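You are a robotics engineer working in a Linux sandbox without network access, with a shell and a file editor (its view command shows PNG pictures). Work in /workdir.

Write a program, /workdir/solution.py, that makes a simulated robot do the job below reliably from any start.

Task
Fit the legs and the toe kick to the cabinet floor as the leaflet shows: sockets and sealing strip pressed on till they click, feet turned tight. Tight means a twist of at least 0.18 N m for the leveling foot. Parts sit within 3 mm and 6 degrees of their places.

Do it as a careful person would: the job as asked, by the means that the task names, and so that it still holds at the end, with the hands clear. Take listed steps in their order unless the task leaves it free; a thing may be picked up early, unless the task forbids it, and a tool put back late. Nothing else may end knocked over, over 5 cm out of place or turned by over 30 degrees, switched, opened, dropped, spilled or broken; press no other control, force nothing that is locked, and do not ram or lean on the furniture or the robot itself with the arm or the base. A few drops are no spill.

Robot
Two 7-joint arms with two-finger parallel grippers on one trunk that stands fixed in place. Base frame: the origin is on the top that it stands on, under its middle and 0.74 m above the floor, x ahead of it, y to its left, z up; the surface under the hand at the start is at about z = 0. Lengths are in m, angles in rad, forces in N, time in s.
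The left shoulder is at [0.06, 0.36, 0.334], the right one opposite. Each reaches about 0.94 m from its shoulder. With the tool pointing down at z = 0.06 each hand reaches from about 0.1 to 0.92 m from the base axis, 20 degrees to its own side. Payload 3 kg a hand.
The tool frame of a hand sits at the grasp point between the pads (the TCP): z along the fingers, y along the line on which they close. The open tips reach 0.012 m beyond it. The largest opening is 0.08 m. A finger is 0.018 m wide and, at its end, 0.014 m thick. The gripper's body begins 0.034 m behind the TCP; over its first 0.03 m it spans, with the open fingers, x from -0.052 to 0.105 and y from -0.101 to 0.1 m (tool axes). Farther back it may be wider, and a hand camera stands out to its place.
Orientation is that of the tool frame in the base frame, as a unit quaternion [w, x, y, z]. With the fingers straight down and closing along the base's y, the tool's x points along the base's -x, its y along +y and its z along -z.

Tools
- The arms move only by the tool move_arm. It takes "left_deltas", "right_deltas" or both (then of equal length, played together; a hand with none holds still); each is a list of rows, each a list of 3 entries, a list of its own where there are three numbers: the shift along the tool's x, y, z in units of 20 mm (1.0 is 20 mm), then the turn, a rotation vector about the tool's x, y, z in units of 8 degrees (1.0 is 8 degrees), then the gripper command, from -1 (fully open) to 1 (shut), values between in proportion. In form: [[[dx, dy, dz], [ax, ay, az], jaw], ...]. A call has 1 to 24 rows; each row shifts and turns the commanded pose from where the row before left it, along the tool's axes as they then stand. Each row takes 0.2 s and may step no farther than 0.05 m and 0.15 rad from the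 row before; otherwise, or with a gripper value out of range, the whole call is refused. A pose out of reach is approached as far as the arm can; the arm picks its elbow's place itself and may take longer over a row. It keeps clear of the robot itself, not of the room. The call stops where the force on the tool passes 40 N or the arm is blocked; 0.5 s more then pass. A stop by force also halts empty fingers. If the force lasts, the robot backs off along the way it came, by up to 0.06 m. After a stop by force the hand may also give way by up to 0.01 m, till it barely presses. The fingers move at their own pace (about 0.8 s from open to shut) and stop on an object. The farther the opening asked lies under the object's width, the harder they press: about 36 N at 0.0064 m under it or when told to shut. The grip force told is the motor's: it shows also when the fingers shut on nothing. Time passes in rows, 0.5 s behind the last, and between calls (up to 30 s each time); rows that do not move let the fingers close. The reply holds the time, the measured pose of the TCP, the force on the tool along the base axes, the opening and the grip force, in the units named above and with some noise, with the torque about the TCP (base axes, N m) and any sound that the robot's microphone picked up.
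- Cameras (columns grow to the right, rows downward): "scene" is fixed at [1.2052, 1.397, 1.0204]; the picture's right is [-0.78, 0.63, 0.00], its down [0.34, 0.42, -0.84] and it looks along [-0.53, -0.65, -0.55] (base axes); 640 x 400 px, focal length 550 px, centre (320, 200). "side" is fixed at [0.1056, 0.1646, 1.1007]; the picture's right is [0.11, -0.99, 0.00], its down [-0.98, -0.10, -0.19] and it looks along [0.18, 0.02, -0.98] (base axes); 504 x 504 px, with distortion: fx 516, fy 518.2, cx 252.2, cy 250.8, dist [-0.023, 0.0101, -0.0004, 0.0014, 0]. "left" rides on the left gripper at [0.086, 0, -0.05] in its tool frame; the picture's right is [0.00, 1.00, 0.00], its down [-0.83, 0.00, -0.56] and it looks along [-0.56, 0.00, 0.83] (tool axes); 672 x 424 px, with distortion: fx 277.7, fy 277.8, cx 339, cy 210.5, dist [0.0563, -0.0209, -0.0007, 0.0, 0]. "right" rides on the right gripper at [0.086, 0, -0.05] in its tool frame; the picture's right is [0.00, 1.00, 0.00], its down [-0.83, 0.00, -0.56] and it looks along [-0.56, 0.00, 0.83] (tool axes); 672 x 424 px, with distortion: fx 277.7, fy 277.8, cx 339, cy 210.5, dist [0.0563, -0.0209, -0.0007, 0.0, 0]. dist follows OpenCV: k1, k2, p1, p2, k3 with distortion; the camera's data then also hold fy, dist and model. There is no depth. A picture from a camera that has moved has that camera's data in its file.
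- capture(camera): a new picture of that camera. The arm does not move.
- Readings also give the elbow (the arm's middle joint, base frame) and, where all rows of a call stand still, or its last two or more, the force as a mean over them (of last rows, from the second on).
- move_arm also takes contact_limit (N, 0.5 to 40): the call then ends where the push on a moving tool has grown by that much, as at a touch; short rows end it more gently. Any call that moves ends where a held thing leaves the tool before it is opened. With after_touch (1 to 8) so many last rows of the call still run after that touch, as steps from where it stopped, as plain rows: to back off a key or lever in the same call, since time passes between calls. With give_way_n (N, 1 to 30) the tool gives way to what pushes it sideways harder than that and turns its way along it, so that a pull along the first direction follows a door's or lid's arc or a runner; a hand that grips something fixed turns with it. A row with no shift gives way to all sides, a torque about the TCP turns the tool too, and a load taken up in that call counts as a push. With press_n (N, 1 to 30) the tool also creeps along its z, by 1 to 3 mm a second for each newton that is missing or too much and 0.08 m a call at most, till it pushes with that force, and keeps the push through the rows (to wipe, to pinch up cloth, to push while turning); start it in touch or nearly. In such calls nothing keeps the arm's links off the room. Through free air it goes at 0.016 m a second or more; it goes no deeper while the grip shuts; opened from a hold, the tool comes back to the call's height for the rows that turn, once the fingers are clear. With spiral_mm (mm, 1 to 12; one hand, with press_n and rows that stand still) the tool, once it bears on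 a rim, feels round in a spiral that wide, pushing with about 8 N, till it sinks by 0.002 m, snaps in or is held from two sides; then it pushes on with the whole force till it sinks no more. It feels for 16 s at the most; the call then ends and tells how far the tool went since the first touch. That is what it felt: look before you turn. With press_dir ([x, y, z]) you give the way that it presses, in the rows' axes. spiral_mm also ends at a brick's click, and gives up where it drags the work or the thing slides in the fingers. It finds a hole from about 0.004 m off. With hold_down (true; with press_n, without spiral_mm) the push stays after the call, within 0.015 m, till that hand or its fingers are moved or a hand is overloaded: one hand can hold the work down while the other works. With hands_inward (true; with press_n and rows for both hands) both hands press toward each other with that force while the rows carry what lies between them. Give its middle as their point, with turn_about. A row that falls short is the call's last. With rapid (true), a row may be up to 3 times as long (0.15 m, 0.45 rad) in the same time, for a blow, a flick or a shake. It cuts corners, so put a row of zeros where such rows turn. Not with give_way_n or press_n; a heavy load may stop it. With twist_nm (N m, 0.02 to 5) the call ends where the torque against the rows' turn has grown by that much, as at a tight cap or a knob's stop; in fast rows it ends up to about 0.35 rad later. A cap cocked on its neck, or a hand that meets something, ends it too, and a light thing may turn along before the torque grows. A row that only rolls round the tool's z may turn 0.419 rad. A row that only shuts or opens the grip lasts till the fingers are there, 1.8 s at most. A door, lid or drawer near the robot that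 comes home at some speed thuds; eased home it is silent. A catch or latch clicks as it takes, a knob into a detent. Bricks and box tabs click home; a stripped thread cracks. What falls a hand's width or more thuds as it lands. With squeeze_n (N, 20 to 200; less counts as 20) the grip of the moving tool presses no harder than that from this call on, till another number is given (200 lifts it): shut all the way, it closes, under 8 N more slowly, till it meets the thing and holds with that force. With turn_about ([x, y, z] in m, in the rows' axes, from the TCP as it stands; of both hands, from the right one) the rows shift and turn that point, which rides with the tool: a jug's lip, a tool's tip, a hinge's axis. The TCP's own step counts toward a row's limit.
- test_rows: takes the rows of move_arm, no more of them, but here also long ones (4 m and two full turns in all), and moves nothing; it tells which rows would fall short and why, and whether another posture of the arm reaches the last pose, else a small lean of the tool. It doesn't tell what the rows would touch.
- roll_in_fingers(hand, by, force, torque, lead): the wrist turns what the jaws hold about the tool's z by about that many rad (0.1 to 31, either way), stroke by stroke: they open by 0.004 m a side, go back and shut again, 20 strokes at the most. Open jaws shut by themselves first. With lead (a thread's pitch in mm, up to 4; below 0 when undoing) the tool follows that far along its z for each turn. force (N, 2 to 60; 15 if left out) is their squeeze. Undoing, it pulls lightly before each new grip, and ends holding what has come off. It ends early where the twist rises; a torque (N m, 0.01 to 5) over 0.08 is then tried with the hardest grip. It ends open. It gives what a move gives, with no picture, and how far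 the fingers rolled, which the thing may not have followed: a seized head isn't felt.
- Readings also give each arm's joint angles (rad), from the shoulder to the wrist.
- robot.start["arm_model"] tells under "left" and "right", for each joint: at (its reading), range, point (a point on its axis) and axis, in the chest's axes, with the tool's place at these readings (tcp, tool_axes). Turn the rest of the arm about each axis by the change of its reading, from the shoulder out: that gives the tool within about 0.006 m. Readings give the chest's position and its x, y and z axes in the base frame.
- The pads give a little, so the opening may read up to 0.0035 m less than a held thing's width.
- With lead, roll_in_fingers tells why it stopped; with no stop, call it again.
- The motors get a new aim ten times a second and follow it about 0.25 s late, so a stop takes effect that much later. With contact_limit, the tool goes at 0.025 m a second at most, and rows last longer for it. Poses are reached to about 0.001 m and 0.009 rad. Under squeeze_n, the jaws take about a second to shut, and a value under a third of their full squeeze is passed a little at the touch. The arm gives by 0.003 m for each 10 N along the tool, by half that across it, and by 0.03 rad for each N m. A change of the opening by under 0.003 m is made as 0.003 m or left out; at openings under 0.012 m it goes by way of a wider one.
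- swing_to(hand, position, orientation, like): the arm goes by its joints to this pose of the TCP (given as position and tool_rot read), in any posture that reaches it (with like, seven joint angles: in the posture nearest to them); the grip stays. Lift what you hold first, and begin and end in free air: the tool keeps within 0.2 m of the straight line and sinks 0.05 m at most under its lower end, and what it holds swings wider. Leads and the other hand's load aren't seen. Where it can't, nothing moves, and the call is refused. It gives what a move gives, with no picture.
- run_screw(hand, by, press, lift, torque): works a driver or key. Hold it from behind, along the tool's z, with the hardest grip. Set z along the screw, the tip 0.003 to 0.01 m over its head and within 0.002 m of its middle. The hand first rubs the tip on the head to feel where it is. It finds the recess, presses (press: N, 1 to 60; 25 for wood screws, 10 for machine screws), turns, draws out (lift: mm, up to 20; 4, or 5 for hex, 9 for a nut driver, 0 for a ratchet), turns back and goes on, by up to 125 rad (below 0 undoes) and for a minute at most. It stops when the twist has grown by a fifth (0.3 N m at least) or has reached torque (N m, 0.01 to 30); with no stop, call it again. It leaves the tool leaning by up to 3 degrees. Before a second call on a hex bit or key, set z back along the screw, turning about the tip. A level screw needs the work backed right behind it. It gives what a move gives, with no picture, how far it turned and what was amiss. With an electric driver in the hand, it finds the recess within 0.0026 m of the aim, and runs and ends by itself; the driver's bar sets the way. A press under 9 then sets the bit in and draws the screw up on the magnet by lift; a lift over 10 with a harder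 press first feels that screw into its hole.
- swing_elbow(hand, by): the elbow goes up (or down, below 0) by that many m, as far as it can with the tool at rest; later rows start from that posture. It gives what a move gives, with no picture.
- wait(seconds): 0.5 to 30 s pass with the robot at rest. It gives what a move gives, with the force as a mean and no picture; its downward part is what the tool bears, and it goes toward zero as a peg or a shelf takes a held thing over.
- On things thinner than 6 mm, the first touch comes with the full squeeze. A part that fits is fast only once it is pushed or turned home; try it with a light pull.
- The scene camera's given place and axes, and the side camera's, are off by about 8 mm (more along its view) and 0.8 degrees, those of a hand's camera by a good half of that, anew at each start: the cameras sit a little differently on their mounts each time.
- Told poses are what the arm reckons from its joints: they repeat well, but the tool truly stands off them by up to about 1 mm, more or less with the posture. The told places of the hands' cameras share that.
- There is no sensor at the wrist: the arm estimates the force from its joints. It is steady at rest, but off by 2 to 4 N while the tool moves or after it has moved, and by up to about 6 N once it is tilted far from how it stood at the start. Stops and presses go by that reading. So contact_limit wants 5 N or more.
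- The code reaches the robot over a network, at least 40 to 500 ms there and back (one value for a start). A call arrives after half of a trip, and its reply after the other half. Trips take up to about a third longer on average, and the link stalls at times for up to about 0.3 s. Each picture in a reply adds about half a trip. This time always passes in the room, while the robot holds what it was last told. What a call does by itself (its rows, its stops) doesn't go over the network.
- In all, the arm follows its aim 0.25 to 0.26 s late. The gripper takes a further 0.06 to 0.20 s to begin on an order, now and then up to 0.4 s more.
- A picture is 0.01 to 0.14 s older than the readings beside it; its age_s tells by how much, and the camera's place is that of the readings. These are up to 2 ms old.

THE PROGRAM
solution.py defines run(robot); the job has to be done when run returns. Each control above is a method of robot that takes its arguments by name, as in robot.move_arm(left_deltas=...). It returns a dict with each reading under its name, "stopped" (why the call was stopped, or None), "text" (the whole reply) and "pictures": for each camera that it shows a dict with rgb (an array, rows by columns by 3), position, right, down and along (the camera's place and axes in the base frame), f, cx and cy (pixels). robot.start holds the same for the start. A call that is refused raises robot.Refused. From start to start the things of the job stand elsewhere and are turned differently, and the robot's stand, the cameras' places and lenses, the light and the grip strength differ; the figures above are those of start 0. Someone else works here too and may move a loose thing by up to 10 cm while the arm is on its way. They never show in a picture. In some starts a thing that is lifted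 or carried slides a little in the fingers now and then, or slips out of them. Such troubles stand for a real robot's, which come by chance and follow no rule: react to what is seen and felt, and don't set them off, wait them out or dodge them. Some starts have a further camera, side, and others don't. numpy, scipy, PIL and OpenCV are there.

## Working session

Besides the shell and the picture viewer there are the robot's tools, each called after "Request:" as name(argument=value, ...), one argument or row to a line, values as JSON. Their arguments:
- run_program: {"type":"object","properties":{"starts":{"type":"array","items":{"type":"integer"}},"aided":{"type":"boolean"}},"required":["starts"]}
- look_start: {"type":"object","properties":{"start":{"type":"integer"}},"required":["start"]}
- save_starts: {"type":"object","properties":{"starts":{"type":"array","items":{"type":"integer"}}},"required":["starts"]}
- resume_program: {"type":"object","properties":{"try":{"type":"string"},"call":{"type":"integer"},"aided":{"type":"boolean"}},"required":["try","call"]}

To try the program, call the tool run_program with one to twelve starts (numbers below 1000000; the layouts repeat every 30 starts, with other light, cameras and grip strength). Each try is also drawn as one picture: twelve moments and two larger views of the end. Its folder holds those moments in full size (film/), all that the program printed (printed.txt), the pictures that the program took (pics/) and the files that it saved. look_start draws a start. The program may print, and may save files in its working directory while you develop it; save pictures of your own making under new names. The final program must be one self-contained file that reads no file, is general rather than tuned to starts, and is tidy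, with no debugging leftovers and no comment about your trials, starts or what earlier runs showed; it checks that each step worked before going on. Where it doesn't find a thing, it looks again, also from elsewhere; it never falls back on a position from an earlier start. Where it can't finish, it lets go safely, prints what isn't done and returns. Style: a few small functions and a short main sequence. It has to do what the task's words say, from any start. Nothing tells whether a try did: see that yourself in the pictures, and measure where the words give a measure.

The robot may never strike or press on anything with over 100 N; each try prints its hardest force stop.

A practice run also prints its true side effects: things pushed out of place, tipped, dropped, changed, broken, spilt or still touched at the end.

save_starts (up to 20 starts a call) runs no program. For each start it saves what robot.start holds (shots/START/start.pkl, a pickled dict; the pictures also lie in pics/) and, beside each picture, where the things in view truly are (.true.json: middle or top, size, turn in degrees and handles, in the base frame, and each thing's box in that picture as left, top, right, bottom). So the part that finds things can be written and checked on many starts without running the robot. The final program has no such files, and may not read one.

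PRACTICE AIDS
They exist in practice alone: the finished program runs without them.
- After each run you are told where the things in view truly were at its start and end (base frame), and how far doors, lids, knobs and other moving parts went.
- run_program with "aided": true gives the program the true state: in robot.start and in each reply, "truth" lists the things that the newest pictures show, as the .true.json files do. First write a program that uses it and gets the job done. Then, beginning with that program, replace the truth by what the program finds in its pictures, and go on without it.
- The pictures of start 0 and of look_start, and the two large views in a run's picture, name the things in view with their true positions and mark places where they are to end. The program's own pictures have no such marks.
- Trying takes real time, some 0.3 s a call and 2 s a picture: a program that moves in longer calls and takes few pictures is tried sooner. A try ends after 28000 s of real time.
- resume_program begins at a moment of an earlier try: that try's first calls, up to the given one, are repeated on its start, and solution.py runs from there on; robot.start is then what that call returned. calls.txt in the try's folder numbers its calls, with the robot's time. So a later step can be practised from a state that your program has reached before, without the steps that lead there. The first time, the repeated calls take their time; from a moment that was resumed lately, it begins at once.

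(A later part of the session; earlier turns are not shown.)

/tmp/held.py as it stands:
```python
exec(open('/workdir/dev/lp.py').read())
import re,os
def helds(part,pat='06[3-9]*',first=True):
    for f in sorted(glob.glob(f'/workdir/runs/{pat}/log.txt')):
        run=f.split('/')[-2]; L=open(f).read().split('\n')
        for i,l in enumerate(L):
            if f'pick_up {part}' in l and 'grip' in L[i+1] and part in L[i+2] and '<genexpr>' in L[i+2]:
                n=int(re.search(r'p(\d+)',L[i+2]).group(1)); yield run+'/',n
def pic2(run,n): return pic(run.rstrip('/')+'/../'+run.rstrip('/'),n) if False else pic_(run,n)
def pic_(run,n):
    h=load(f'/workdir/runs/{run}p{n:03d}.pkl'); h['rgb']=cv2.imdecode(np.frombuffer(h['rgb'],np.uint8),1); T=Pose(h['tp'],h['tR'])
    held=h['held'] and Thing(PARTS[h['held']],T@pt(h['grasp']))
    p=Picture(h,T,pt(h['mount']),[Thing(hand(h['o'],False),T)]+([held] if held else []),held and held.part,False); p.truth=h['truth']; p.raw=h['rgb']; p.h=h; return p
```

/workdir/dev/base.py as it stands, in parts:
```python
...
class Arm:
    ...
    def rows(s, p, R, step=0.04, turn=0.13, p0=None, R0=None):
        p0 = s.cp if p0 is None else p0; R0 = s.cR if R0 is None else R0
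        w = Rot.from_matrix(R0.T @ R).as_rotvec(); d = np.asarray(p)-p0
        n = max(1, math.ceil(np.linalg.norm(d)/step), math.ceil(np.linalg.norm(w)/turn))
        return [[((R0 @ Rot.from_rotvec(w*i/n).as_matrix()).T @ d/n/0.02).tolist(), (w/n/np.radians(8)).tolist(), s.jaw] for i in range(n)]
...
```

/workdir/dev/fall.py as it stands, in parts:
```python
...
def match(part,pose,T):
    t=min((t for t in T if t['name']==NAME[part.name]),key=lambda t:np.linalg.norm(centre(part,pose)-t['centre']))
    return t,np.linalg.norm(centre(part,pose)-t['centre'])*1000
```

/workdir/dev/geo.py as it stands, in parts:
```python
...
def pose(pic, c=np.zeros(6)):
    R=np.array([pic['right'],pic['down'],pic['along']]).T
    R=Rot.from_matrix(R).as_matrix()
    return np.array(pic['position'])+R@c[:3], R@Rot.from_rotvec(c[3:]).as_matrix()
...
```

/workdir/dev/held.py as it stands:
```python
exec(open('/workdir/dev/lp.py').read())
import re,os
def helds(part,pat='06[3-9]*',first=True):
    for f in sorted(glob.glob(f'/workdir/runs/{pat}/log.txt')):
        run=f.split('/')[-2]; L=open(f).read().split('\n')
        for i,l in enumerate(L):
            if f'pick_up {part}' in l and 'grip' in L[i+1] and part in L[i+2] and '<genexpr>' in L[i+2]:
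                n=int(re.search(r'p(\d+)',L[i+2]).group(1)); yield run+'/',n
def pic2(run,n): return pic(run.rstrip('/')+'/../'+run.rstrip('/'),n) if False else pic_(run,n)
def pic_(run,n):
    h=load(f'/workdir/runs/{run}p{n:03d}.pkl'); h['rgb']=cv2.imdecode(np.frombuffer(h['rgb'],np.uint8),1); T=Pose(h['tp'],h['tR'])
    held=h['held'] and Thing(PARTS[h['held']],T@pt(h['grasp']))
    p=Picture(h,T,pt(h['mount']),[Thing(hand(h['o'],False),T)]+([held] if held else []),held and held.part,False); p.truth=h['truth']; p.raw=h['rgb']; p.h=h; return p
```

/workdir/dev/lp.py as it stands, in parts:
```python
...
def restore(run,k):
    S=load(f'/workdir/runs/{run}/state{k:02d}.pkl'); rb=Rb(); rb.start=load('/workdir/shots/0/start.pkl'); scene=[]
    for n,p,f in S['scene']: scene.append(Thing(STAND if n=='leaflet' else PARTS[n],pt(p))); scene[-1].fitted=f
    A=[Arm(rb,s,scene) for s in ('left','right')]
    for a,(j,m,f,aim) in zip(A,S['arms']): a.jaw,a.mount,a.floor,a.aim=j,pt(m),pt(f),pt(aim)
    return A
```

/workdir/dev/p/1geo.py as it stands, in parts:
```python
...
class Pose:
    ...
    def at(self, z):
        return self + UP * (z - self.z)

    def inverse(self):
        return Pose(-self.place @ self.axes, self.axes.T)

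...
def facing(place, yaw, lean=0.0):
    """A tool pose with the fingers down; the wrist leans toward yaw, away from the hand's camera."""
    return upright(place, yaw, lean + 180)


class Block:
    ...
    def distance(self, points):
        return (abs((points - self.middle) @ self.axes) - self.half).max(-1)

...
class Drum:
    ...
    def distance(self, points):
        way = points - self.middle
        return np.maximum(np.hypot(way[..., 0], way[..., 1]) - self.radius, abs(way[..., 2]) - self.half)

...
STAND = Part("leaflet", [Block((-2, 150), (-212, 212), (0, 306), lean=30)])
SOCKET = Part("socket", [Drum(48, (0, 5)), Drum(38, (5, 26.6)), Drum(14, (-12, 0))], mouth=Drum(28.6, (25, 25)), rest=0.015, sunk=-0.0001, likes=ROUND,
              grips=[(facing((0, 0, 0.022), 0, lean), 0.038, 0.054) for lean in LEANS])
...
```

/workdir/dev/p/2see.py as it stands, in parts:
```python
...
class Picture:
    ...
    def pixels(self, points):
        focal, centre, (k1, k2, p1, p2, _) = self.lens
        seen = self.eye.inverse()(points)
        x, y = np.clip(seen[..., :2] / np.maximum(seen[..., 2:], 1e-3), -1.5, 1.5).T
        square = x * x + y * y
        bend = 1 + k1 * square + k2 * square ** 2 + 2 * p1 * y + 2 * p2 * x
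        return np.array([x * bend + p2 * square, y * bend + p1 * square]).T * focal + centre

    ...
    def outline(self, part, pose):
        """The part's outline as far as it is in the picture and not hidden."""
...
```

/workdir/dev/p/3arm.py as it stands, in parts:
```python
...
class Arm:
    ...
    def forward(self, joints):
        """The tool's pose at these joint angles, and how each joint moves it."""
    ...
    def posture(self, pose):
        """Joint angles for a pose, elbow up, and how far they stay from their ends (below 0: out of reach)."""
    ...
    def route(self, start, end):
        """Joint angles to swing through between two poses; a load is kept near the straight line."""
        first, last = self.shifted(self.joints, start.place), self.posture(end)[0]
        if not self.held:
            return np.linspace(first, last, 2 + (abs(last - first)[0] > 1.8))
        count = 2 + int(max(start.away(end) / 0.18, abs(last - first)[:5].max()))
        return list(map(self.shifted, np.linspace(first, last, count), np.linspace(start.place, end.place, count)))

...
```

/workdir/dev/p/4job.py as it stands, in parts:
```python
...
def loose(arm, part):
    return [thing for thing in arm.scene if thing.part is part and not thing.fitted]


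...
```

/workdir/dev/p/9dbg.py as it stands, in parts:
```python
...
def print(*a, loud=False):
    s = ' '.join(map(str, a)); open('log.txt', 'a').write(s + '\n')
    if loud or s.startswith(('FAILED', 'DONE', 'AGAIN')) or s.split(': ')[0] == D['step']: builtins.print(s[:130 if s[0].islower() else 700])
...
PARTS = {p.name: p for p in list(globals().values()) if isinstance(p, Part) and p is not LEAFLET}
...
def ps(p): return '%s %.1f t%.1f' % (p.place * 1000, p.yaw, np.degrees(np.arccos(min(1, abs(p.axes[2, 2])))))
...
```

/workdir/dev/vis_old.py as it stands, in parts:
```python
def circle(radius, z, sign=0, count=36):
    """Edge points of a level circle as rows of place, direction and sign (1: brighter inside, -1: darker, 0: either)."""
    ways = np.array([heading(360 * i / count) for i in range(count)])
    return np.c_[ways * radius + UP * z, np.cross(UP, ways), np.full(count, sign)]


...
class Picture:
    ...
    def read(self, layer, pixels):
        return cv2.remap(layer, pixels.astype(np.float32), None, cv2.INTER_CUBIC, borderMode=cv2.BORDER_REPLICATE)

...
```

```bash
cd /workdir/runs; for s in 6 7 9 10 13 14; do echo "=== $s"; sed -n '/^DROP/,$p' 070_start$s/log.txt | grep -v "^    clip\|^    grille\|^    grip\|offer\|sink\|press\|heard: snap" | cut -c1-210; done
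```

```text
=== 6
DROP socket [453.4 161.5  78.5] 22.3 t10.4 [ -0.2 -15.2  -0. ] real 400
fit_socket: dropped
   p35 strays [[474.0, 96.0], [662.0, 544.0], [438.0, 604.0], [314.0, 592.0]]
   p41 lying socket 6 views at [474.  96.  25.] 0.85 [469.  115.   42.4] axis [ 3.8 -9.  -2. ] tilt 101 TRUE [0.472, 0.108, 0.041] y-165.0 t102 z[0.004, 0.078]
    {'socket': 4, 'tube': 4, 'clip': 2, 'grille': 1}
   pick FALLEN [478.4  93.   41.3] 113.0 t35.0 w 0.03700000000000003 ease 1.01 to 52 ease -0.00
   p42 pick_up socket 0.87 d [ 0.  -0.2  0. ] [0. 0. 0.] -> [469.1 114.8  42.4] -157.4 t78.7 TRUE [0.472, 0.108, 0.041] y-165.0 t102 z[0.004, 0.078]
   p46 lying socket 4 views at [343.  194.9  30. ] 0.00 None TRUE [0.343, 0.195, 0.038] y-178.0 t0 z[0.018, 0.057]
   p53 strays [[342.0, 192.0], [278.0, -160.0], [610.0, 568.0], [66.0, 620.0]]
   p57 lying socket 4 views at [342. 192.  25.] 0.42 [344.  200.4  47.7] axis [ -0.1   0.1 -10. ] tilt 179 TRUE [0.343, 0.195, 0.038] y-178.0 t0 z[0.018, 0.057]
    {'socket': 3, 'tube': 4, 'clip': 2, 'grille': 1}
   pick  [390.1 459.8  37. ] 120.0 t0.0 w 0.038 ease 1.01 to -37 ease 1.02
   p58 pick_up socket 0.97 d [0.2 0.6 0. ] [0. 0. 0.] -> [390.3 460.4  15. ] -0.0 t0.0 TRUE [0.39, 0.46, 0.023] y0.0 t0 z[0.003, 0.042]
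DROP socket [390.  460.2  45. ] 120.0 t0.1 [0. 0. 8.] real 1012
fit_socket: dropped
   p65 strays [[338.0, 188.0], [698.0, 668.0], [158.0, 668.0], [638.0, 360.0]]
   p69 lying socket 4 views at [338. 188.  25.] 0.00 None TRUE [0.343, 0.195, 0.038] y-178.0 t0 z[0.018, 0.057]
   p75 lying socket 6 views at [698. 668.  25.] 0.23 [706.4 674.5  43.5] axis [-0.   9.8 -2.1] tilt 102 TRUE [0.39, 0.46, 0.023] y0.0 t0 z[0.003, 0.042]
    {'socket': 3, 'tube': 4, 'clip': 2, 'grille': 1}
   pick  [390.6 460.1  37. ] 120.0 t0.0 w 0.038 ease 1.01 to -37 ease 1.02
   p76 pick_up socket 0.99 d [-0.4  0.   0. ] [0. 0. 0.] -> [390.1 460.1  15. ] -0.0 t0.0 TRUE [0.39, 0.46, 0.023] y0.0 t0 z[0.003, 0.042]
   p77 held socket 0.88 d [0.1 0.  0.5] [ 0. -0.  0.] -> [450.9  73.4  65.4] -37.2 t0.2 TRUE [0.451, 0.073, 0.073] y-157.0 t0 z[0.053, 0.092]
STEP 3 fit_socket call 231 real 1290 cpu 232
FAILED time is up
=== 7
DROP socket [444.6 411.7  78. ] 142.4 t0.3 [ -2.2 -11.2   0. ] real 445
fit_socket: dropped
   p35 strays [[442.0, 376.0], [458.0, 668.0], [250.0, 580.0], [470.0, 604.0]]
   p40 lying socket 5 views at [442. 376.  25.] 0.70 [444.4 366.5  24.7] axis [-0.1  9.8 -1.9] tilt 101 TRUE [0.444, 0.374, 0.023] y0.0 t102 z[-0.005, 0.051]
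    {'socket': 4, 'tube': 4, 'clip': 2, 'grille': 1}
   pick FALLEN [444.3 389.8  24.2] -89.5 t25.0 w 0.03700000000000003 ease 1.01 to 105 ease -0.01
   p41 pick_up socket 0.79 d [ 0.5 -0.1  0. ] [0. 0. 0.] -> [445.  366.4  24.7] -179.9 t79.2 TRUE [0.444, 0.374, 0.023] y0.0 t102 z[-0.005, 0.051]
    REFUSED swing_to it found no way there; nothing moved
   p44 lying socket 3 views at [343.1 284.9  30. ] 0.38 [327.4 284.6  30.7] axis [ 3.1 -0.9  9.5] tilt 19 TRUE [0.34, 0.283, 0.038] y117.0 t0 z[0.018, 0.057]
    {'socket': 4, 'tube': 4, 'clip': 2, 'grille': 1}
   pick  [389.8 459.7  37. ] 112.5 t0.0 w 0.038 ease 1.01 to -165 ease 1.02
   p49 pick_up socket 0.97 d [-0.2  1.2  0. ] [0. 0. 0.] -> [389.6 460.9  15. ] -0.0 t0.0 TRUE [0.39, 0.46, 0.023] y0.0 t0 z[0.003, 0.042]
DROP socket [389.5 331.1  77.8] 20.0 t0.4 [ -0.  -20.1   0. ] real 1043
fit_socket: dropped
   p56 strays [[390.0, 296.0], [334.0, 264.0], [158.0, 412.0], [302.0, -72.0]]
   p59 lying socket 3 views at [390. 296.  25.] 0.80 [392.6 301.2  32.1] axis [4.3 3.6 8.3] tilt 34 TRUE [0.395, 0.304, 0.038] y-94.0 t33 z[0.003, 0.072]
    {'socket': 3, 'tube': 4, 'clip': 2, 'grille': 1}
   pick FALLEN [402.1 309.1  50.3] -130.5 t34.0 w 0.038 ease 1.02 to -165 ease 1.02
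   p60 pick_up socket 0.94 d [ 0.3 -0.4  0. ] [0. 0. 0.] -> [392.9 300.8  32.1] 135.0 t34.0 TRUE [0.395, 0.304, 0.038] y-94.0 t33 z[0.003, 0.072]
   p61 held socket 0.89 d [ 0.8 -0.1  0.5] [0.  2.1 0. ] -> [389.8  85.7  65.2] -165.3 t1.9 TRUE [0.389, 0.086, 0.072] y-137.0 t0 z[0.052, 0.091]
STEP 3 fit_socket call 197 real 1206 cpu 209
   p68 strays [[582.0, 528.0], [622.0, 536.0], [334.0, 264.0], [698.0, 668.0]]
FAILED time is up
=== 9
DROP socket [430.8 326.8 107.8] 33.1 t3.0 [ -4.8 -26.9   0. ] real 449
fit_socket: dropped
   p35 strays [[494.0, 280.0], [514.0, 100.0], [494.0, -104.0], [310.0, -140.0]]
   p41 lying socket 6 views at [494. 280.  25.] 0.39 [493.3 275.5  35.4] axis [8.1 3.4 4.8] tilt 61 TRUE [0.502, 0.284, 0.032] y78.0 t57 z[-0.007, 0.071]
    {'socket': 3, 'tube': 4, 'clip': 2, 'grille': 1}
   pick  [389.7 459.8  37. ] 120.0 t0.0 w 0.038 ease 1.01 to -173 ease 1.02
   p42 pick_up socket 0.99 d [-0.5  1.   0. ] [0. 0. 0.] -> [389.3 460.9  15. ] -0.0 t0.0 TRUE [0.39, 0.46, 0.023] y0.0 t0 z[0.003, 0.042]
DROP socket [389.4 460.7  45.5] 120.1 t0.1 [0. 0. 8.] real 793
fit_socket: dropped
   p49 strays [[494.0, 280.0], [138.0, 432.0], [698.0, 668.0], [642.0, 416.0]]
   p55 lying socket 6 views at [494. 280.  25.] 0.45 [486.  281.9  39.7] axis [ 9.7  1.2 -2.1] tilt 102 TRUE [0.502, 0.284, 0.032] y78.0 t57 z[-0.007, 0.071]
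    {'socket': 3, 'tube': 4, 'clip': 2, 'grille': 1}
   pick  [389.6 460.   37. ] 112.5 t0.0 w 0.038 ease 1.01 to -173 ease 1.02
   p56 pick_up socket 0.94 d [-0.3  0.8  0. ] [0. 0. 0.] -> [389.4 460.8  15. ] -0.0 t0.0 TRUE [0.39, 0.46, 0.023] y0.0 t0 z[0.003, 0.042]
   p57 held socket 0.88 d [0.4 0.  1.5] [-0.   1.5 -0. ] -> [388.5  90.3  65.7] -172.2 t1.5 TRUE [0.388, 0.09, 0.072] y75.0 t0 z[0.053, 0.092]
STEP 3 fit_socket call 183 real 1163 cpu 184
   p64 strays [[698.0, -76.0], [502.0, 280.0], [582.0, -236.0], [642.0, -300.0]]
   p68 lying socket 4 views at [698. -76.  25.] 0.20 [725.6 -36.8  40.7] axis [ 7.6 -6.5 -0.4] tilt 92 TRUE [0.423, 0.095, 0.026] y75.0 t1 z[0.006, 0.046]
FAILED time is up
=== 10
DROP tube [455.6 338.3  73. ] 32.2 t0.3 [  0.1 -14.1   0. ] real 470
fit_tube: dropped
   p37 strays [[506.0, 392.0], [302.0, -68.0], [226.0, 624.0], [182.0, 668.0]]
   p43 lying tube 6 views at [506. 392.  25.] 0.81 [475.6 365.5  14.9] axis [ 7.2  7.  -0.1] tilt 91 TRUE [0.503, 0.392, 0.014] y134.0 t90 z[-0.004, 0.032]
    {'socket': 3, 'tube': 4, 'clip': 2, 'grille': 1}
   pick FALLEN [503.3 392.3  18.4] -135.8 t15.0 w 0.027000000000000024 ease 0.70 to 83 ease 1.01
   p44 pick_up tube 0.54 d [0.2 0.1 0. ] [0. 0. 0.] -> [475.8 365.5  14.9] -41.5 t89.5 TRUE [0.503, 0.392, 0.014] y134.0 t90 z[-0.004, 0.032]
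    #146 swing_to ['stopped (left hand): the held thing left the tool; the commanded pose is now the measured one'] [342.7 195.1 130. ] [0.33, 0.43, -0.19, 2.31, 0.68, 1.67, 0.19] [0.3431, 0.1941, 0.1298] [0.27
fit_tube: the left arm stopped: stopped (left hand): the held thing left the tool; the commanded pose is now the measured one
   p51 strays [[366.0, 204.0], [502.0, -228.0], [214.0, 628.0], [302.0, -68.0]]
   p55 lying tube 4 views at [366. 204.  25.] 0.00 None TRUE [0.369, 0.204, 0.056] y-109.0 t0 z[0.018, 0.093]
    {'socket': 3, 'tube': 3, 'clip': 2, 'grille': 1}
   pick  [389.7 540.2  60. ] 165.0 t0.0 w 0.028 ease 1.02 to -8 ease 1.02
   p56 pick_up tube 0.92 d [ 0.5 -0.6  0. ] [0. 0. 0.] -> [390.3 539.6   0. ] -0.0 t0.0 TRUE [0.39, 0.54, 0.038] y0.0 t0 z[0.0, 0.075]
DROP tube [447.5 173.9  77. ] 49.6 t8.5 [  1.9 -13.1   0. ] real 1167
fit_tube: dropped
   p63 strays [[514.0, 104.0], [146.0, 448.0], [366.0, 204.0], [698.0, 668.0]]
   p69 lying tube 6 views at [514. 104.  25.] 0.64 [485.7  96.6  31.4] axis [ 9.4  2.4 -2.5] tilt 104 TRUE [0.521, 0.106, 0.023] y-62.0 t106 z[-0.006, 0.052]
    {'socket': 3, 'tube': 3, 'clip': 2, 'grille': 1}
   pick FALLEN [520.9 105.5  26.1] 14.2 t0.0 w 0.027000000000000024 ease 1.03 to 83 ease -0.06
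FAILED time is up
=== 13
DROP tube [424.4 324.   73.6] -137.4 t0.3 [ -3.8 -26.7   0. ] real 566
fit_tube: dropped
   p37 strays [[418.0, 296.0], [510.0, -228.0], [642.0, 668.0], [542.0, -216.0]]
   p41 lying tube 4 views at [418. 296.  25.] 0.94 [420.4 297.   92.6] axis [  0.  -0. -10.] tilt 180 TRUE [0.42, 0.297, 0.056] y-10.0 t0 z[0.018, 0.093]
    {'socket': 3, 'tube': 4, 'clip': 2, 'grille': 1}
   pick FALLEN [423.  294.7  57.1] -41.1 t60.0 w 0.027000000000000024 ease 1.02 to -139 ease -0.11
   p42 pick_up tube 0.95 d [ 0.2 -0.5  0. ] [0. 0. 0.] -> [420.6 296.5  92.6] -22.5 t0.0 TRUE [0.42, 0.297, 0.056] y-10.0 t0 z[0.018, 0.093]
   p46 lying tube 4 views at [413.  194.4  30. ] 0.74 [444.1 212.   31.6] axis [-8.7 -5.   0.1] tilt 90 TRUE [0.411, 0.194, 0.032] y-60.0 t90 z[0.013, 0.052]
   pick FALLEN [410.1 192.5  35.5] 29.8 t25.0 w 0.027000000000000024 ease 1.01 to -68 ease 1.02
   p47 pick_up tube 0.58 d [0.7 0.7 0. ] [0. 0. 0.] -> [444.9 212.6  31.6] -61.2 t89.6 TRUE [0.411, 0.194, 0.032] y-60.0 t90 z[0.013, 0.052]
   p51 lying tube 4 views at [343.  194.5  30. ] 0.26 [313.  225.4  26.2] axis [ 3.6 -4.4  8.2] tilt 35 TRUE [0.343, 0.196, 0.056] y25.0 t180 z[0.018, 0.093]
   p58 strays [[342.0, 192.0], [698.0, -64.0], [646.0, 668.0], [470.0, -140.0]]
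   p62 lying tube 4 views at [342. 192.  25.] 0.24 [301.5 203.3  26.2] axis [ 5.5 -2.   8.1] tilt 36 TRUE [0.343, 0.196, 0.056] y25.0 t180 z[0.018, 0.093]
    {'socket': 3, 'tube': 3, 'clip': 2, 'grille': 1}
   pick  [390.2 539.7  60. ] 165.0 t0.0 w 0.028 ease 1.02 to -158 ease 1.02
   p63 pick_up tube 0.88 d [ 0.4 -0.2  0. ] [0. 0. 0.] -> [390.6 539.5   0. ] -0.0 t0.0 TRUE [0.39, 0.54, 0.038] y0.0 t0 z[0.0, 0.075]
DROP tube [390.1 526.   70.7] 164.9 t0.3 [ -0.  -14.5   0. ] real 1163
fit_tube: dropped
   p70 strays [[378.0, 560.0], [538.0, 548.0], [602.0, 580.0], [338.0, 196.0]]
   p74 lying tube 4 views at [378. 560.  25.] 0.55 [409.6 566.8  40.1] axis [-9.9 -0.1 -1.7] tilt 100 TRUE [0.371, 0.563, 0.029] y-97.0 t90 z[0.014, 0.045]
FAILED time is up
=== 14
DROP tube [427.1 342.5  74. ] -177.3 t0.2 [ -4.1 -28.5   0. ] real 518
fit_tube: dropped
   p37 strays [[422.0, 340.0], [698.0, -48.0], [698.0, 20.0], [458.0, -140.0]]
   p42 lying tube 5 views at [422. 340.  25.] 0.77 [427.  341.1  17.4] axis [-0.1 -0.1 10. ] tilt 1 TRUE [0.427, 0.341, 0.056] y-20.0 t0 z[0.018, 0.093]
    {'socket': 3, 'tube': 4, 'clip': 2, 'grille': 1}
   pick FALLEN [426.6 340.4  77.4] 127.5 t0.8 w 0.028 ease 1.02 to 143 ease 1.02
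   p43 pick_up tube 0.83 d [-0.3 -0.7  0. ] [0. 0. 0.] -> [426.7 340.4  17.4] -180.0 t0.8 TRUE [0.427, 0.341, 0.056] y-20.0 t0 z[0.018, 0.093]
DROP tube [422.  308.3  47.7] 127.4 t0.8 [ -3.2 -22.9   0. ] real 815
fit_tube: dropped
   p50 strays [[418.0, 304.0], [698.0, -48.0], [658.0, 668.0], [394.0, -140.0]]
   p54 lying tube 4 views at [418. 304.  25.] 0.88 [421.1 305.3  92.1] axis [ -0.   0. -10.] tilt 180 TRUE [0.422, 0.306, 0.056] y-22.0 t0 z[0.018, 0.093]
    {'socket': 3, 'tube': 4, 'clip': 2, 'grille': 1}
   pick FALLEN [420.8 308.9  34.1] 90.4 t60.0 w 0.027000000000000024 ease 1.01 to -173 ease -0.09
   p55 pick_up tube 0.78 d [ 0.6 -0.4  0. ] [0. 0. 0.] -> [421.7 304.9  92.1] 135.0 t0.3 TRUE [0.422, 0.306, 0.056] y-22.0 t0 z[0.018, 0.093]
   p59 lying tube 4 views at [411.9 194.6  30. ] 0.88 [398.9 184.7  32.2] axis [ 8.7  5.  -0. ] tilt 90 TRUE [0.432, 0.204, 0.032] y120.0 t90 z[0.015, 0.049]
   pick FALLEN [432.2 204.   35.9] -150.0 t15.0 w 0.027000000000000024 ease 0.58 to -127 ease -0.00
   p60 pick_up tube 0.85 d [ 0.3 -0.1  0. ] [0. 0. 0.] -> [399.1 184.5  32.2] -60.5 t89.8 TRUE [0.432, 0.204, 0.032] y120.0 t90 z[0.015, 0.049]
   p62 lying tube 2 views at [271.9 194.3  30. ] 0.96 [269.9 190.1  92.5] axis [ -0.   0. -10.] tilt 180 TRUE [0.27, 0.191, 0.056] y-43.0 t0 z[0.018, 0.093]
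   pick FALLEN [272.  192.9  57. ] 49.7 t60.0 w 0.027000000000000024 ease 1.01 to 18 ease -0.11
   p63 pick_up tube 0.82 d [-0.7  0.2  0. ] [0. 0. 0.] -> [269.1 190.3  92.5] -75.0 t0.3 TRUE [0.27, 0.191, 0.056] y-43.0 t0 z[0.018, 0.093]
   p67 lying tube 4 views at [411.9 194.6  30. ] 0.57 [375.8 179.7  37. ] axis [ 8.1  5.8 -0.8] tilt 95 TRUE [0.406, 0.203, 0.032] y120.0 t90 z[0.012, 0.052]
   pick FALLEN [408.2 202.6  37.1] -144.7 t35.0 w 0.027000000000000024 ease 0.59 to 53 ease -0.01
   p68 pick_up tube 0.33 d [ 0.3 -0.   0. ] [0. 0. 0.] -> [376.2 179.6  37. ] 127.6 t85.2 TRUE [0.406, 0.203, 0.032] y120.0 t90 z[0.012, 0.052]
fit_tube: the tube is no longer where it was
FAILED time is up
```

```bash
cd /workdir/dev; cat > /tmp/r3.py <<'E'
exec(open('/workdir/dev/held.py').read())
L,R=restore('070_start1/',3)
th=sorted(loose(L,SOCKET),key=lambda t:-t.pose.place[0])[0]; L.held=th; L.grasp=SOCKET.grips[0][0].inverse(); L.scene.remove(th)
a=facing((0.389,0.46,0.16),120); L.joints=L.posture(a)[0]; print(L.joints)
for z in (0.1,0.13,0.16):
  b=facing((0.266,0.13,z),83); print(L.posture(b))
  for j in L.route(a.at(z),b): print(np.round(j,2),ps(L.forward(j)[0]))
E
python3 /tmp/r3.py
```

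```text
[-0.64 -0.29  0.4   2.89  0.22  0.53  1.64]
(array([ 1.59,  0.35, -0.91,  2.5 , -2.53, -0.5 , -1.53]), np.float64(0.08081266597446007))
[-0.71 -0.04  0.44  2.9   0.14  0.28  1.69] [389. 460. 100.] 119.8 t1.1
[-0.12 -0.07 -0.19  3.11 -0.91 -0.15  0.43] [348.   350.    99.99] -10.5 t13.6
[ 0.66  0.07 -0.68  2.89 -1.91 -0.29 -0.62] [307.   240.   100.01] -144.9 t14.2
[ 1.59  0.35 -0.91  2.5  -2.53 -0.5  -1.53] [266. 130. 100.] 83.0 t0.0
(array([-0.15, -0.56,  1.25,  2.94,  0.98,  0.65,  1.63]), np.float64(0.10040281924619476))
[-0.67 -0.17  0.42  2.9   0.19  0.4   1.66] [389. 460. 130.] 119.9 t0.3
[-0.28 -0.45  0.76  3.09  0.75  0.47  1.52] [327.5 295.  130. ] 101.4 t1.8
[-0.15 -0.56  1.25  2.94  0.98  0.65  1.63] [266. 130. 130.] 83.0 t0.0
(array([-0.09, -0.73,  1.16,  2.93,  0.97,  0.83,  1.63]), np.float64(0.10717024696852384))
[-0.64 -0.29  0.4   2.89  0.22  0.53  1.64] [389. 460. 160.] 120.0 t0.0
[-0.25 -0.62  0.71  3.08  0.7   0.65  1.54] [327.5 295.  160. ] 101.4 t1.7
[-0.09 -0.73  1.16  2.93  0.97  0.83  1.63] [266. 130. 160.] 83.0 t0.0
```

```bash
cd /workdir/runs; for s in 3 5 16 18 19; do echo "=== $s"; sed -n '/^DROP/,$p' 070_start$s/log.txt | grep -v "^    clip\|^    grille\|^    grip\|offer\|heard: snap\|REFUSED\|out of reach" | cut -c1-190; done
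cat > /workdir/dev/ly.py <<'E'
exec(open('/workdir/dev/held.py').read())
def cases(pat='07*'):
    for f in sorted(glob.glob(f'/workdir/runs/{pat}/log.txt')):
        run=f.split('/')[-2]; step=0
        for l in open(f):
            if l.startswith('STEP'): step=int(l.split()[1])
            m=re.match(r'\s+p(\d+) lying (\w+) (\d+) views at \[(.*?)\] (\S+) .*TRUE (\[.*?\]) y(\S+) t(\d+)',l)
            if m:
                pt_=np.array(m[4].split(),float)/1000; c=np.array(eval(m[6]))
                yield dict(run=run,step=step,n=int(m[1]),part=PARTS[m[2]],k=int(m[3]),point=pt_,c=c,yaw=float(m[7]),tilt=int(m[8]),there=np.linalg.norm((c-pt_)[:2])<0.05)
def setup(c):
    L,R=restore(c['run']+'/',c['step']); P=[pic_(c['run']+'/',n) for n in range(c['n']-c['k']+1,c['n']+1)]
    T=[t for p in P for t in p.truth]
    scene=[t for t in L.scene if t.part is not c['part'] or t.fitted or any(u['name']==NAME[t.part.name] and np.linalg.norm(np.array(u['centre'])[:2]-t.pose.place[:2])<0.012 and np.linalg.norm(np.array(u['centre'])-c['c'])>0.002 for u in T)]
    near=[t for t in scene if t.distance(c['point'])<0.12]
    for p in P: p.covers+=[t for t in L.scene if t.part is STAND]+near; p.layers=[p.hues,p.rgb]
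    return P,near
NAME={'socket':'leg socket','tube':'leg tube','clip':'toe kick clip','foot':'leveling foot','toe kick':'toe kick','grille':'vent grille','sealing strip':'sealing strip'}
def centre(part,pose): return pose((part.points.min(0)+part.points.max(0))/2)
def crop(p,point,items=(),sc=2,r=70):
    im=cv2.resize(p.raw,None,fx=sc,fy=sc,interpolation=cv2.INTER_CUBIC)
    for part,pose in items:
        for q in p.pixels(pose(p.outline(part,pose)[:,:3])): cv2.circle(im,tuple(np.int32((q+0.5)*sc)),1,(0,255,0),-1)
    u,v=p.pixels(point)*sc
    return cv2.getRectSubPix(im,(2*r*sc,2*r*sc),(float(u),float(v)))
def grid(rows,f='/tmp/m.png'):
    w=max(map(len,rows)); z=np.zeros_like(rows[0][0]); cv2.imwrite(f,np.vstack([np.hstack(list(r)+[z]*(w-len(r))) for r in rows])[...,::-1])
E
cat > /tmp/l1.py <<'E'
exec(open('/workdir/dev/ly.py').read())
C=[c for c in cases() if (c['run'],c['n']) in (('070_start6',46),('070_start7',44),('070_start9',41),('070_start10',55),('070_start13',41),('070_start13',51))]
grid([[crop(p,c['c']) for p in setup(c)[0]] for c in C]); print([(c['run'],c['n']) for c in C])
E
python3 /tmp/l1.py
```

```text
=== 3
DROP socket [426.1 311.3 138. ] 28.4 t3.3 [ -4.1 -21.7  -0. ] real 438
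    #76 move_arm ['heard: thud']
fit_socket: dropped
   p35 strays [[414.0, 292.0], [430.0, -140.0], [698.0, -28.0], [394.0, -140.0]]
   p39 lying socket 4 views at [414. 292.  25.] 0.75 [408.1 293.9  31.9] axis [-5.6 -0.2  8.3] tilt 34 TRUE [0.405, 0.294, 0.038] y-128.0 t33 z[0.003, 0.072]
    {'socket': 4, 'tube': 4, 'clip': 2, 'grille': 1}
   pick FALLEN [395.7 293.4  50.1] -5.4 t6.5 w 0.038 ease 1.01 to -0 ease 1.02
   p40 pick_up socket 1.00 d [-0.1 -0.   0. ] [0. 0. 0.] -> [408.  293.9  31.9] -90.0 t34.2 TRUE [0.405, 0.294, 0.038] y-128.0 t33 z[0.003, 0.072]
DROP socket [408.1 292.5  82.2] -5.7 t34.1 [  7.9 -25.6  -0. ] real 711
fit_socket: dropped
   p47 strays [[414.0, 260.0], [422.0, -140.0], [698.0, 484.0], [698.0, -32.0]]
   p50 lying socket 3 views at [414. 260.  25.] 0.84 [414.6 273.1  32.2] axis [-3.  -5.1  8.1] tilt 36 TRUE [0.413, 0.27, 0.038] y-145.0 t33 z[0.004, 0.071]
    {'socket': 4, 'tube': 4, 'clip': 2, 'grille': 1}
   pick FALLEN [408.1 261.9  50. ] -131.2 t36.0 w 0.038 ease 1.02 to 172 ease 1.02
   p51 pick_up socket 0.82 d [0.4 0.4 0. ] [0. 0. 0.] -> [415.  273.5  32.2] -37.5 t36.0 TRUE [0.413, 0.27, 0.038] y-145.0 t33 z[0.004, 0.071]
   p52 held socket 0.94 d [-0.1 -0.2  0.8] [ 0.  -1.7 -0. ] -> [387.2  99.2  66.1] 172.4 t1.6 TRUE [0.388, 0.1, 0.073] y165.0 t2 z[0.052, 0.093]
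    sink -4.8 off [ 0.4 -0.1 -4.8] f [-0.8  0.   5.1]
    press True off [ 0.3 -0.4  1.6] f [ 0.8 -4.1 -0.3]
STEP 3 fit_socket call 165 real 951 cpu 152
   pick  [389.  458.5  37. ] 112.5 t0.0 w 0.038 ease 1.01 to 82 ease 1.01
   p53 pick_up socket 0.98 d [0.4 0.7 0. ] [0. 0. 0.] -> [389.4 459.2  15. ] -0.0 t0.0 TRUE [0.39, 0.46, 0.023] y0.0 t0 z[0.003, 0.042]
   p54 held socket 0.88 d [-0.2 -0.1  0.9] [ 0. -0.  0.] -> [266.3 129.5  66.1] 82.3 t0.2 TRUE [0.267, 0.13, 0.073] y-30.0 t0 z[0.054, 0.093]
    sink -4.8 off [ 0.2  0.2 -4.8] f [-0.3  0.5  3.8]
    press True off [0.2 0.3 1.7] f [ 0.1 -0.5  1.2]
DONE real 1090
=== 5
DROP socket [459.2 158.5  78.4] 52.9 t10.1 [  0.2 -28.8   0. ] real 427
fit_socket: dropped
   p35 strays [[458.0, 156.0], [546.0, 168.0], [414.0, -160.0], [550.0, 200.0]]
   p40 lying socket 5 views at [458. 156.  25.] 0.78 [459.3 149.   31.5] axis [-1.4  5.4  8.3] tilt 34 TRUE [0.458, 0.153, 0.038] y-90.0 t33 z[0.006, 0.069]
    {'socket': 4, 'tube': 4, 'clip': 2, 'grille': 1}
   pick FALLEN [456.1 160.8  49.8] 98.7 t33.8 w 0.038 ease 1.02 to 7 ease 1.02
   p41 pick_up socket 0.87 d [0.1 0.1 0. ] [0. 0. 0.] -> [459.4 149.   31.5] -165.0 t33.8 TRUE [0.458, 0.153, 0.038] y-90.0 t33 z[0.006, 0.069]
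DROP socket [458.1  99.9  65.2] 7.6 t0.1 [0. 0. 0.] real 715
fit_socket: dropped
   p48 strays [[462.0, 92.0], [550.0, 200.0], [50.0, 532.0], [482.0, -132.0]]
   p54 lying socket 6 views at [462.  92.  25.] 0.86 [458.3  99.7  30.1] axis [ 0.1 -0.  10. ] tilt 0 TRUE [0.458, 0.099, 0.038] y-178.0 t0 z[0.018, 0.057]
    {'socket': 4, 'tube': 4, 'clip': 2, 'grille': 1}
   pick FALLEN [458.5  99.6  52.1] 15.0 t0.4 w 0.038 ease 1.03 to 7 ease 1.02
   p55 pick_up socket 0.82 d [-0.1 -0.1  0. ] [0. 0. 0.] -> [458.2  99.6  30.1] -90.0 t0.4 TRUE [0.458, 0.099, 0.038] y-178.0 t0 z[0.018, 0.057]
   p56 held socket 0.76 d [ 0.2 -0.1 -0.3] [ 0. -0. -0.] -> [457.5  99.1  65. ] 7.5 t0.3 TRUE [0.457, 0.099, 0.072] y175.0 t0 z[0.052, 0.092]
    sink -5.0 off [ 0.5  0.  -5. ] f [1.  1.  4.3]
    press True off [0.7 0.2 1. ] f [4.  1.5 0.2]
STEP 3 fit_socket call 172 real 1006 cpu 162
   pick  [389.8 459.5  37. ] 120.0 t0.0 w 0.038 ease 1.01 to 82 ease 1.01
   p57 pick_up socket 0.96 d [0.1 0.9 0. ] [0. 0. 0.] -> [389.9 460.4  15. ] -0.0 t0.0 TRUE [0.39, 0.46, 0.023] y0.0 t0 z[0.003, 0.042]
FAILED 3 fit_socket
[284.5 158.4 355.1] 152.2 t35.5 0.0382 [0.038, -1.611, 0.934, 2.96, 0.798, 1.115, -3.513]
[ 299.8 -450.1  349.5] -0.2 t0.3 0.08 [-0.354, -1.014, -0.002, 2.834, -0.005, 1.319, -0.351]
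=== 16
DROP clip [467.4 432.9  94.5] 5.3 t0.1 [ -2.2 -18.8   0. ] real 742
fit_clip: dropped
    {'socket': 3, 'tube': 3, 'clip': 2, 'grille': 1}
   pick  [213.  597.2  19. ] 90.6 t15.0 w 0.056 ease 1.01 to 90 ease 1.01
   p41 pick_up clip 0.95 d [-1.1  0.3  0. ] [0.  0.  0.5] -> [202.1 597.3   0. ] 1.1 t0.0 TRUE [0.212, 0.597, 0.012] y-89.0 t0 z[0.0, 0.023]
DROP clip [287.8 419.3 118.7] 0.4 t5.1 [  9.7 -20.5   0. ] real 970
    #162 move_arm ['heard: thud']
fit_clip: dropped
   p48 strays [[258.0, 456.0], [538.0, 252.0], [698.0, 668.0], [226.0, 392.0]]
   p54 lying socket 6 views at [538. 252.  25.] 0.37 [524.7 245.2  24.4] axis [-1.2 -8.7  4.8] tilt 61 TRUE [0.423, 0.095, 0.026] y16.0 t0 z[0.006, 0.045]
   p54 lying clip 6 views at [538. 252.  25.] 0.86 [531.3 237.4  18.5] axis [ 0.2  1.4 -9.9] tilt 172 TRUE [0.536, 0.246, 0.008] y154.0 t173 z[-0.007, 0.023]
    {'socket': 2, 'tube': 3, 'clip': 2, 'grille': 1}
   pick FALLEN [531.9 248.9  14.4] -8.5 t15.0 w 0.05650000000000005 ease 0.50 to -107 ease -0.20
   p55 pick_up clip 0.91 d [0.5 0.3 0. ] [ 0.1 -0.  -0.4] -> [531.8 237.7  18.5] -115.0 t8.4 TRUE [0.536, 0.246, 0.008] y154.0 t173 z[-0.007, 0.023]
   p59 lying socket 4 views at [343.5 194.8  30. ] 0.14 [325.7 234.5  29.3] axis [ 0.2  0.4 10. ] tilt 3 TRUE [0.423, 0.095, 0.026] y16.0 t0 z[0.006, 0.045]
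   p59 lying clip 4 views at [343.5 194.8  30. ] 0.00 None TRUE [0.351, 0.195, 0.034] y123.0 t90 z[0.008, 0.06]
FAILED time is up
=== 18
DROP clip [416.6 304.9 122. ] 9.3 t0.3 [  0.4 -14.    0. ] real 615
    #129 move_arm ['heard: thud']
fit_clip: dropped
   p39 strays [[430.0, 296.0], [406.0, 612.0], [538.0, -208.0], [450.0, -172.0]]
   p44 lying clip 5 views at [430. 296.  25.] 0.86 [416.5 299.1  18.3] axis [-0.1 -0.1 10. ] tilt 1 TRUE [0.425, 0.3, 0.03] y-82.0 t0 z[0.018, 0.041]
    {'socket': 3, 'tube': 3, 'clip': 2, 'grille': 1}
   pick FALLEN [416.2 299.   37.3] 8.3 t0.7 w 0.037 ease 1.01 to -0 ease 1.02
   p45 pick_up clip 0.86 d [0.1 0.4 0. ] [0.  0.  0.2] -> [416.5 299.5  18.3] 8.5 t0.7 TRUE [0.425, 0.3, 0.03] y-82.0 t0 z[0.018, 0.041]
DROP clip [421.7 270.1 111.2] 8.6 t0.5 [  3.9 -18.8   0. ] real 875
fit_clip: dropped
   p52 strays [[414.0, 244.0], [438.0, 244.0], [258.0, -228.0], [406.0, 608.0]]
   p55 lying clip 3 views at [414. 244.  25.] 0.92 [424.8 247.8  18.2] axis [-0.1 -0.  10. ] tilt 0 TRUE [0.434, 0.249, 0.03] y-83.0 t0 z[0.018, 0.041]
    {'socket': 3, 'tube': 3, 'clip': 2, 'grille': 1}
   pick FALLEN [434.4 248.8  37.3] -83.7 t0.5 w 0.056 ease 1.01 to -90 ease 1.02
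   p56 pick_up clip 0.91 d [0.3 0.5 0. ] [0.  0.  0.4] -> [425.1 248.3  18.2] 6.7 t0.5 TRUE [0.434, 0.249, 0.03] y-83.0 t0 z[0.018, 0.041]
   p57 held clip 0.86 d [ 0.5  0.1 -0.3] [-0.   0.   0.2] -> [423.6  60.  132.9] -0.1 t0.2 TRUE [0.433, 0.06, 0.144] y-90.0 t1 z[0.132, 0.155]
    sink -5.7 off [ 0.3  0.3 -5.7] f [ 0.7 -1.2 -0.5]
    sink -4.4 off [ 0.6  0.2 -4.4] f [-0.4 -1.   4.9]
DONE real 1122
=== 19
DROP foot [477.3 -10.6  65.2] 52.3 t0.3 [-3.6 19.9  0. ] real 657
set_foot: dropped
    toe kick [ 379.9 -149.2    0. ] 0.1 t0.0 TRUE [0.38, -0.146, 0.046] y-180.0 t0 z[0.0, 0.092]
    sealing strip [ 380.  -214.2   12. ] 0.0 t0.0 
    {'foot': 4, 'toe kick': 1, 'sealing strip': 1}
   pick  [473.6   5.1  38. ] 90.0 t12.0 w 0.054 ease 1.03 to 0 ease 1.03
   p36 pick_up foot 0.56 d [ 1.1 -0.6  0. ] [0. 0. 0.] -> [474.7   4.5   3. ] -0.0 t0.0 TRUE [0.475, 0.006, 0.019] y-1.0 t0 z[0.0, 0.037]
DROP foot [471.7  20.3 124.8] 89.9 t0.2 [-2.4 12.7  0. ] real 804
    #152 move_arm ['heard: thud']
set_foot: dropped
    toe kick [ 379.9 -149.5    0. ] 0.1 t0.0 TRUE [0.38, -0.146, 0.046] y-180.0 t0 z[0.0, 0.092]
    sealing strip [ 380.3 -214.5   12. ] 0.1 t0.0 
    {'foot': 4, 'toe kick': 1, 'sealing strip': 1}
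   pick  [463.   -5.1  38. ] 90.0 t12.0 w 0.054 ease 1.03 to 0 ease 1.03
   p40 pick_up foot 0.51 d [ 0.6 -0.7  0. ] [0. 0. 0.] -> [463.6  -5.8   3. ] -0.0 t0.0 TRUE [0.467, 0.007, 0.018] y-9.0 t55 z[-0.017, 0.054]
   p41 held foot 0.75 d [12.3 -0.3 -3.6] [ -0.  -19.3  -0. ] -> [470.4  96.4 129.5] 0.4 t19.4 TRUE [0.472, 0.094, 0.148] y-99.0 t55 z[0.112, 0.184]
    sink 0.1 off [0.2 0.5 0.1] f [-1.8  0.2  5.8]
    #179 move_arm ['the right tool went since the first touch: [-0.0039, 0.0006, -0.0051]', 'stopped in row 3 (right hand): it sank and bears again, or is held from two sides; the commanded 
    feel [420.3  99.  132.4] -0.2 t31.2 stopped in row 3 (right hand): it sank and bears again, or is held from two sides; the commanded pose is now the measured one
    sink -1.4 off [ 0.3  0.5 -1.4] f [-1.   1.4  6.9]
DONE real 1030
[('070_start10', 55), ('070_start13', 41), ('070_start13', 51), ('070_start6', 46), ('070_start7', 44), ('070_start9', 41)]
```

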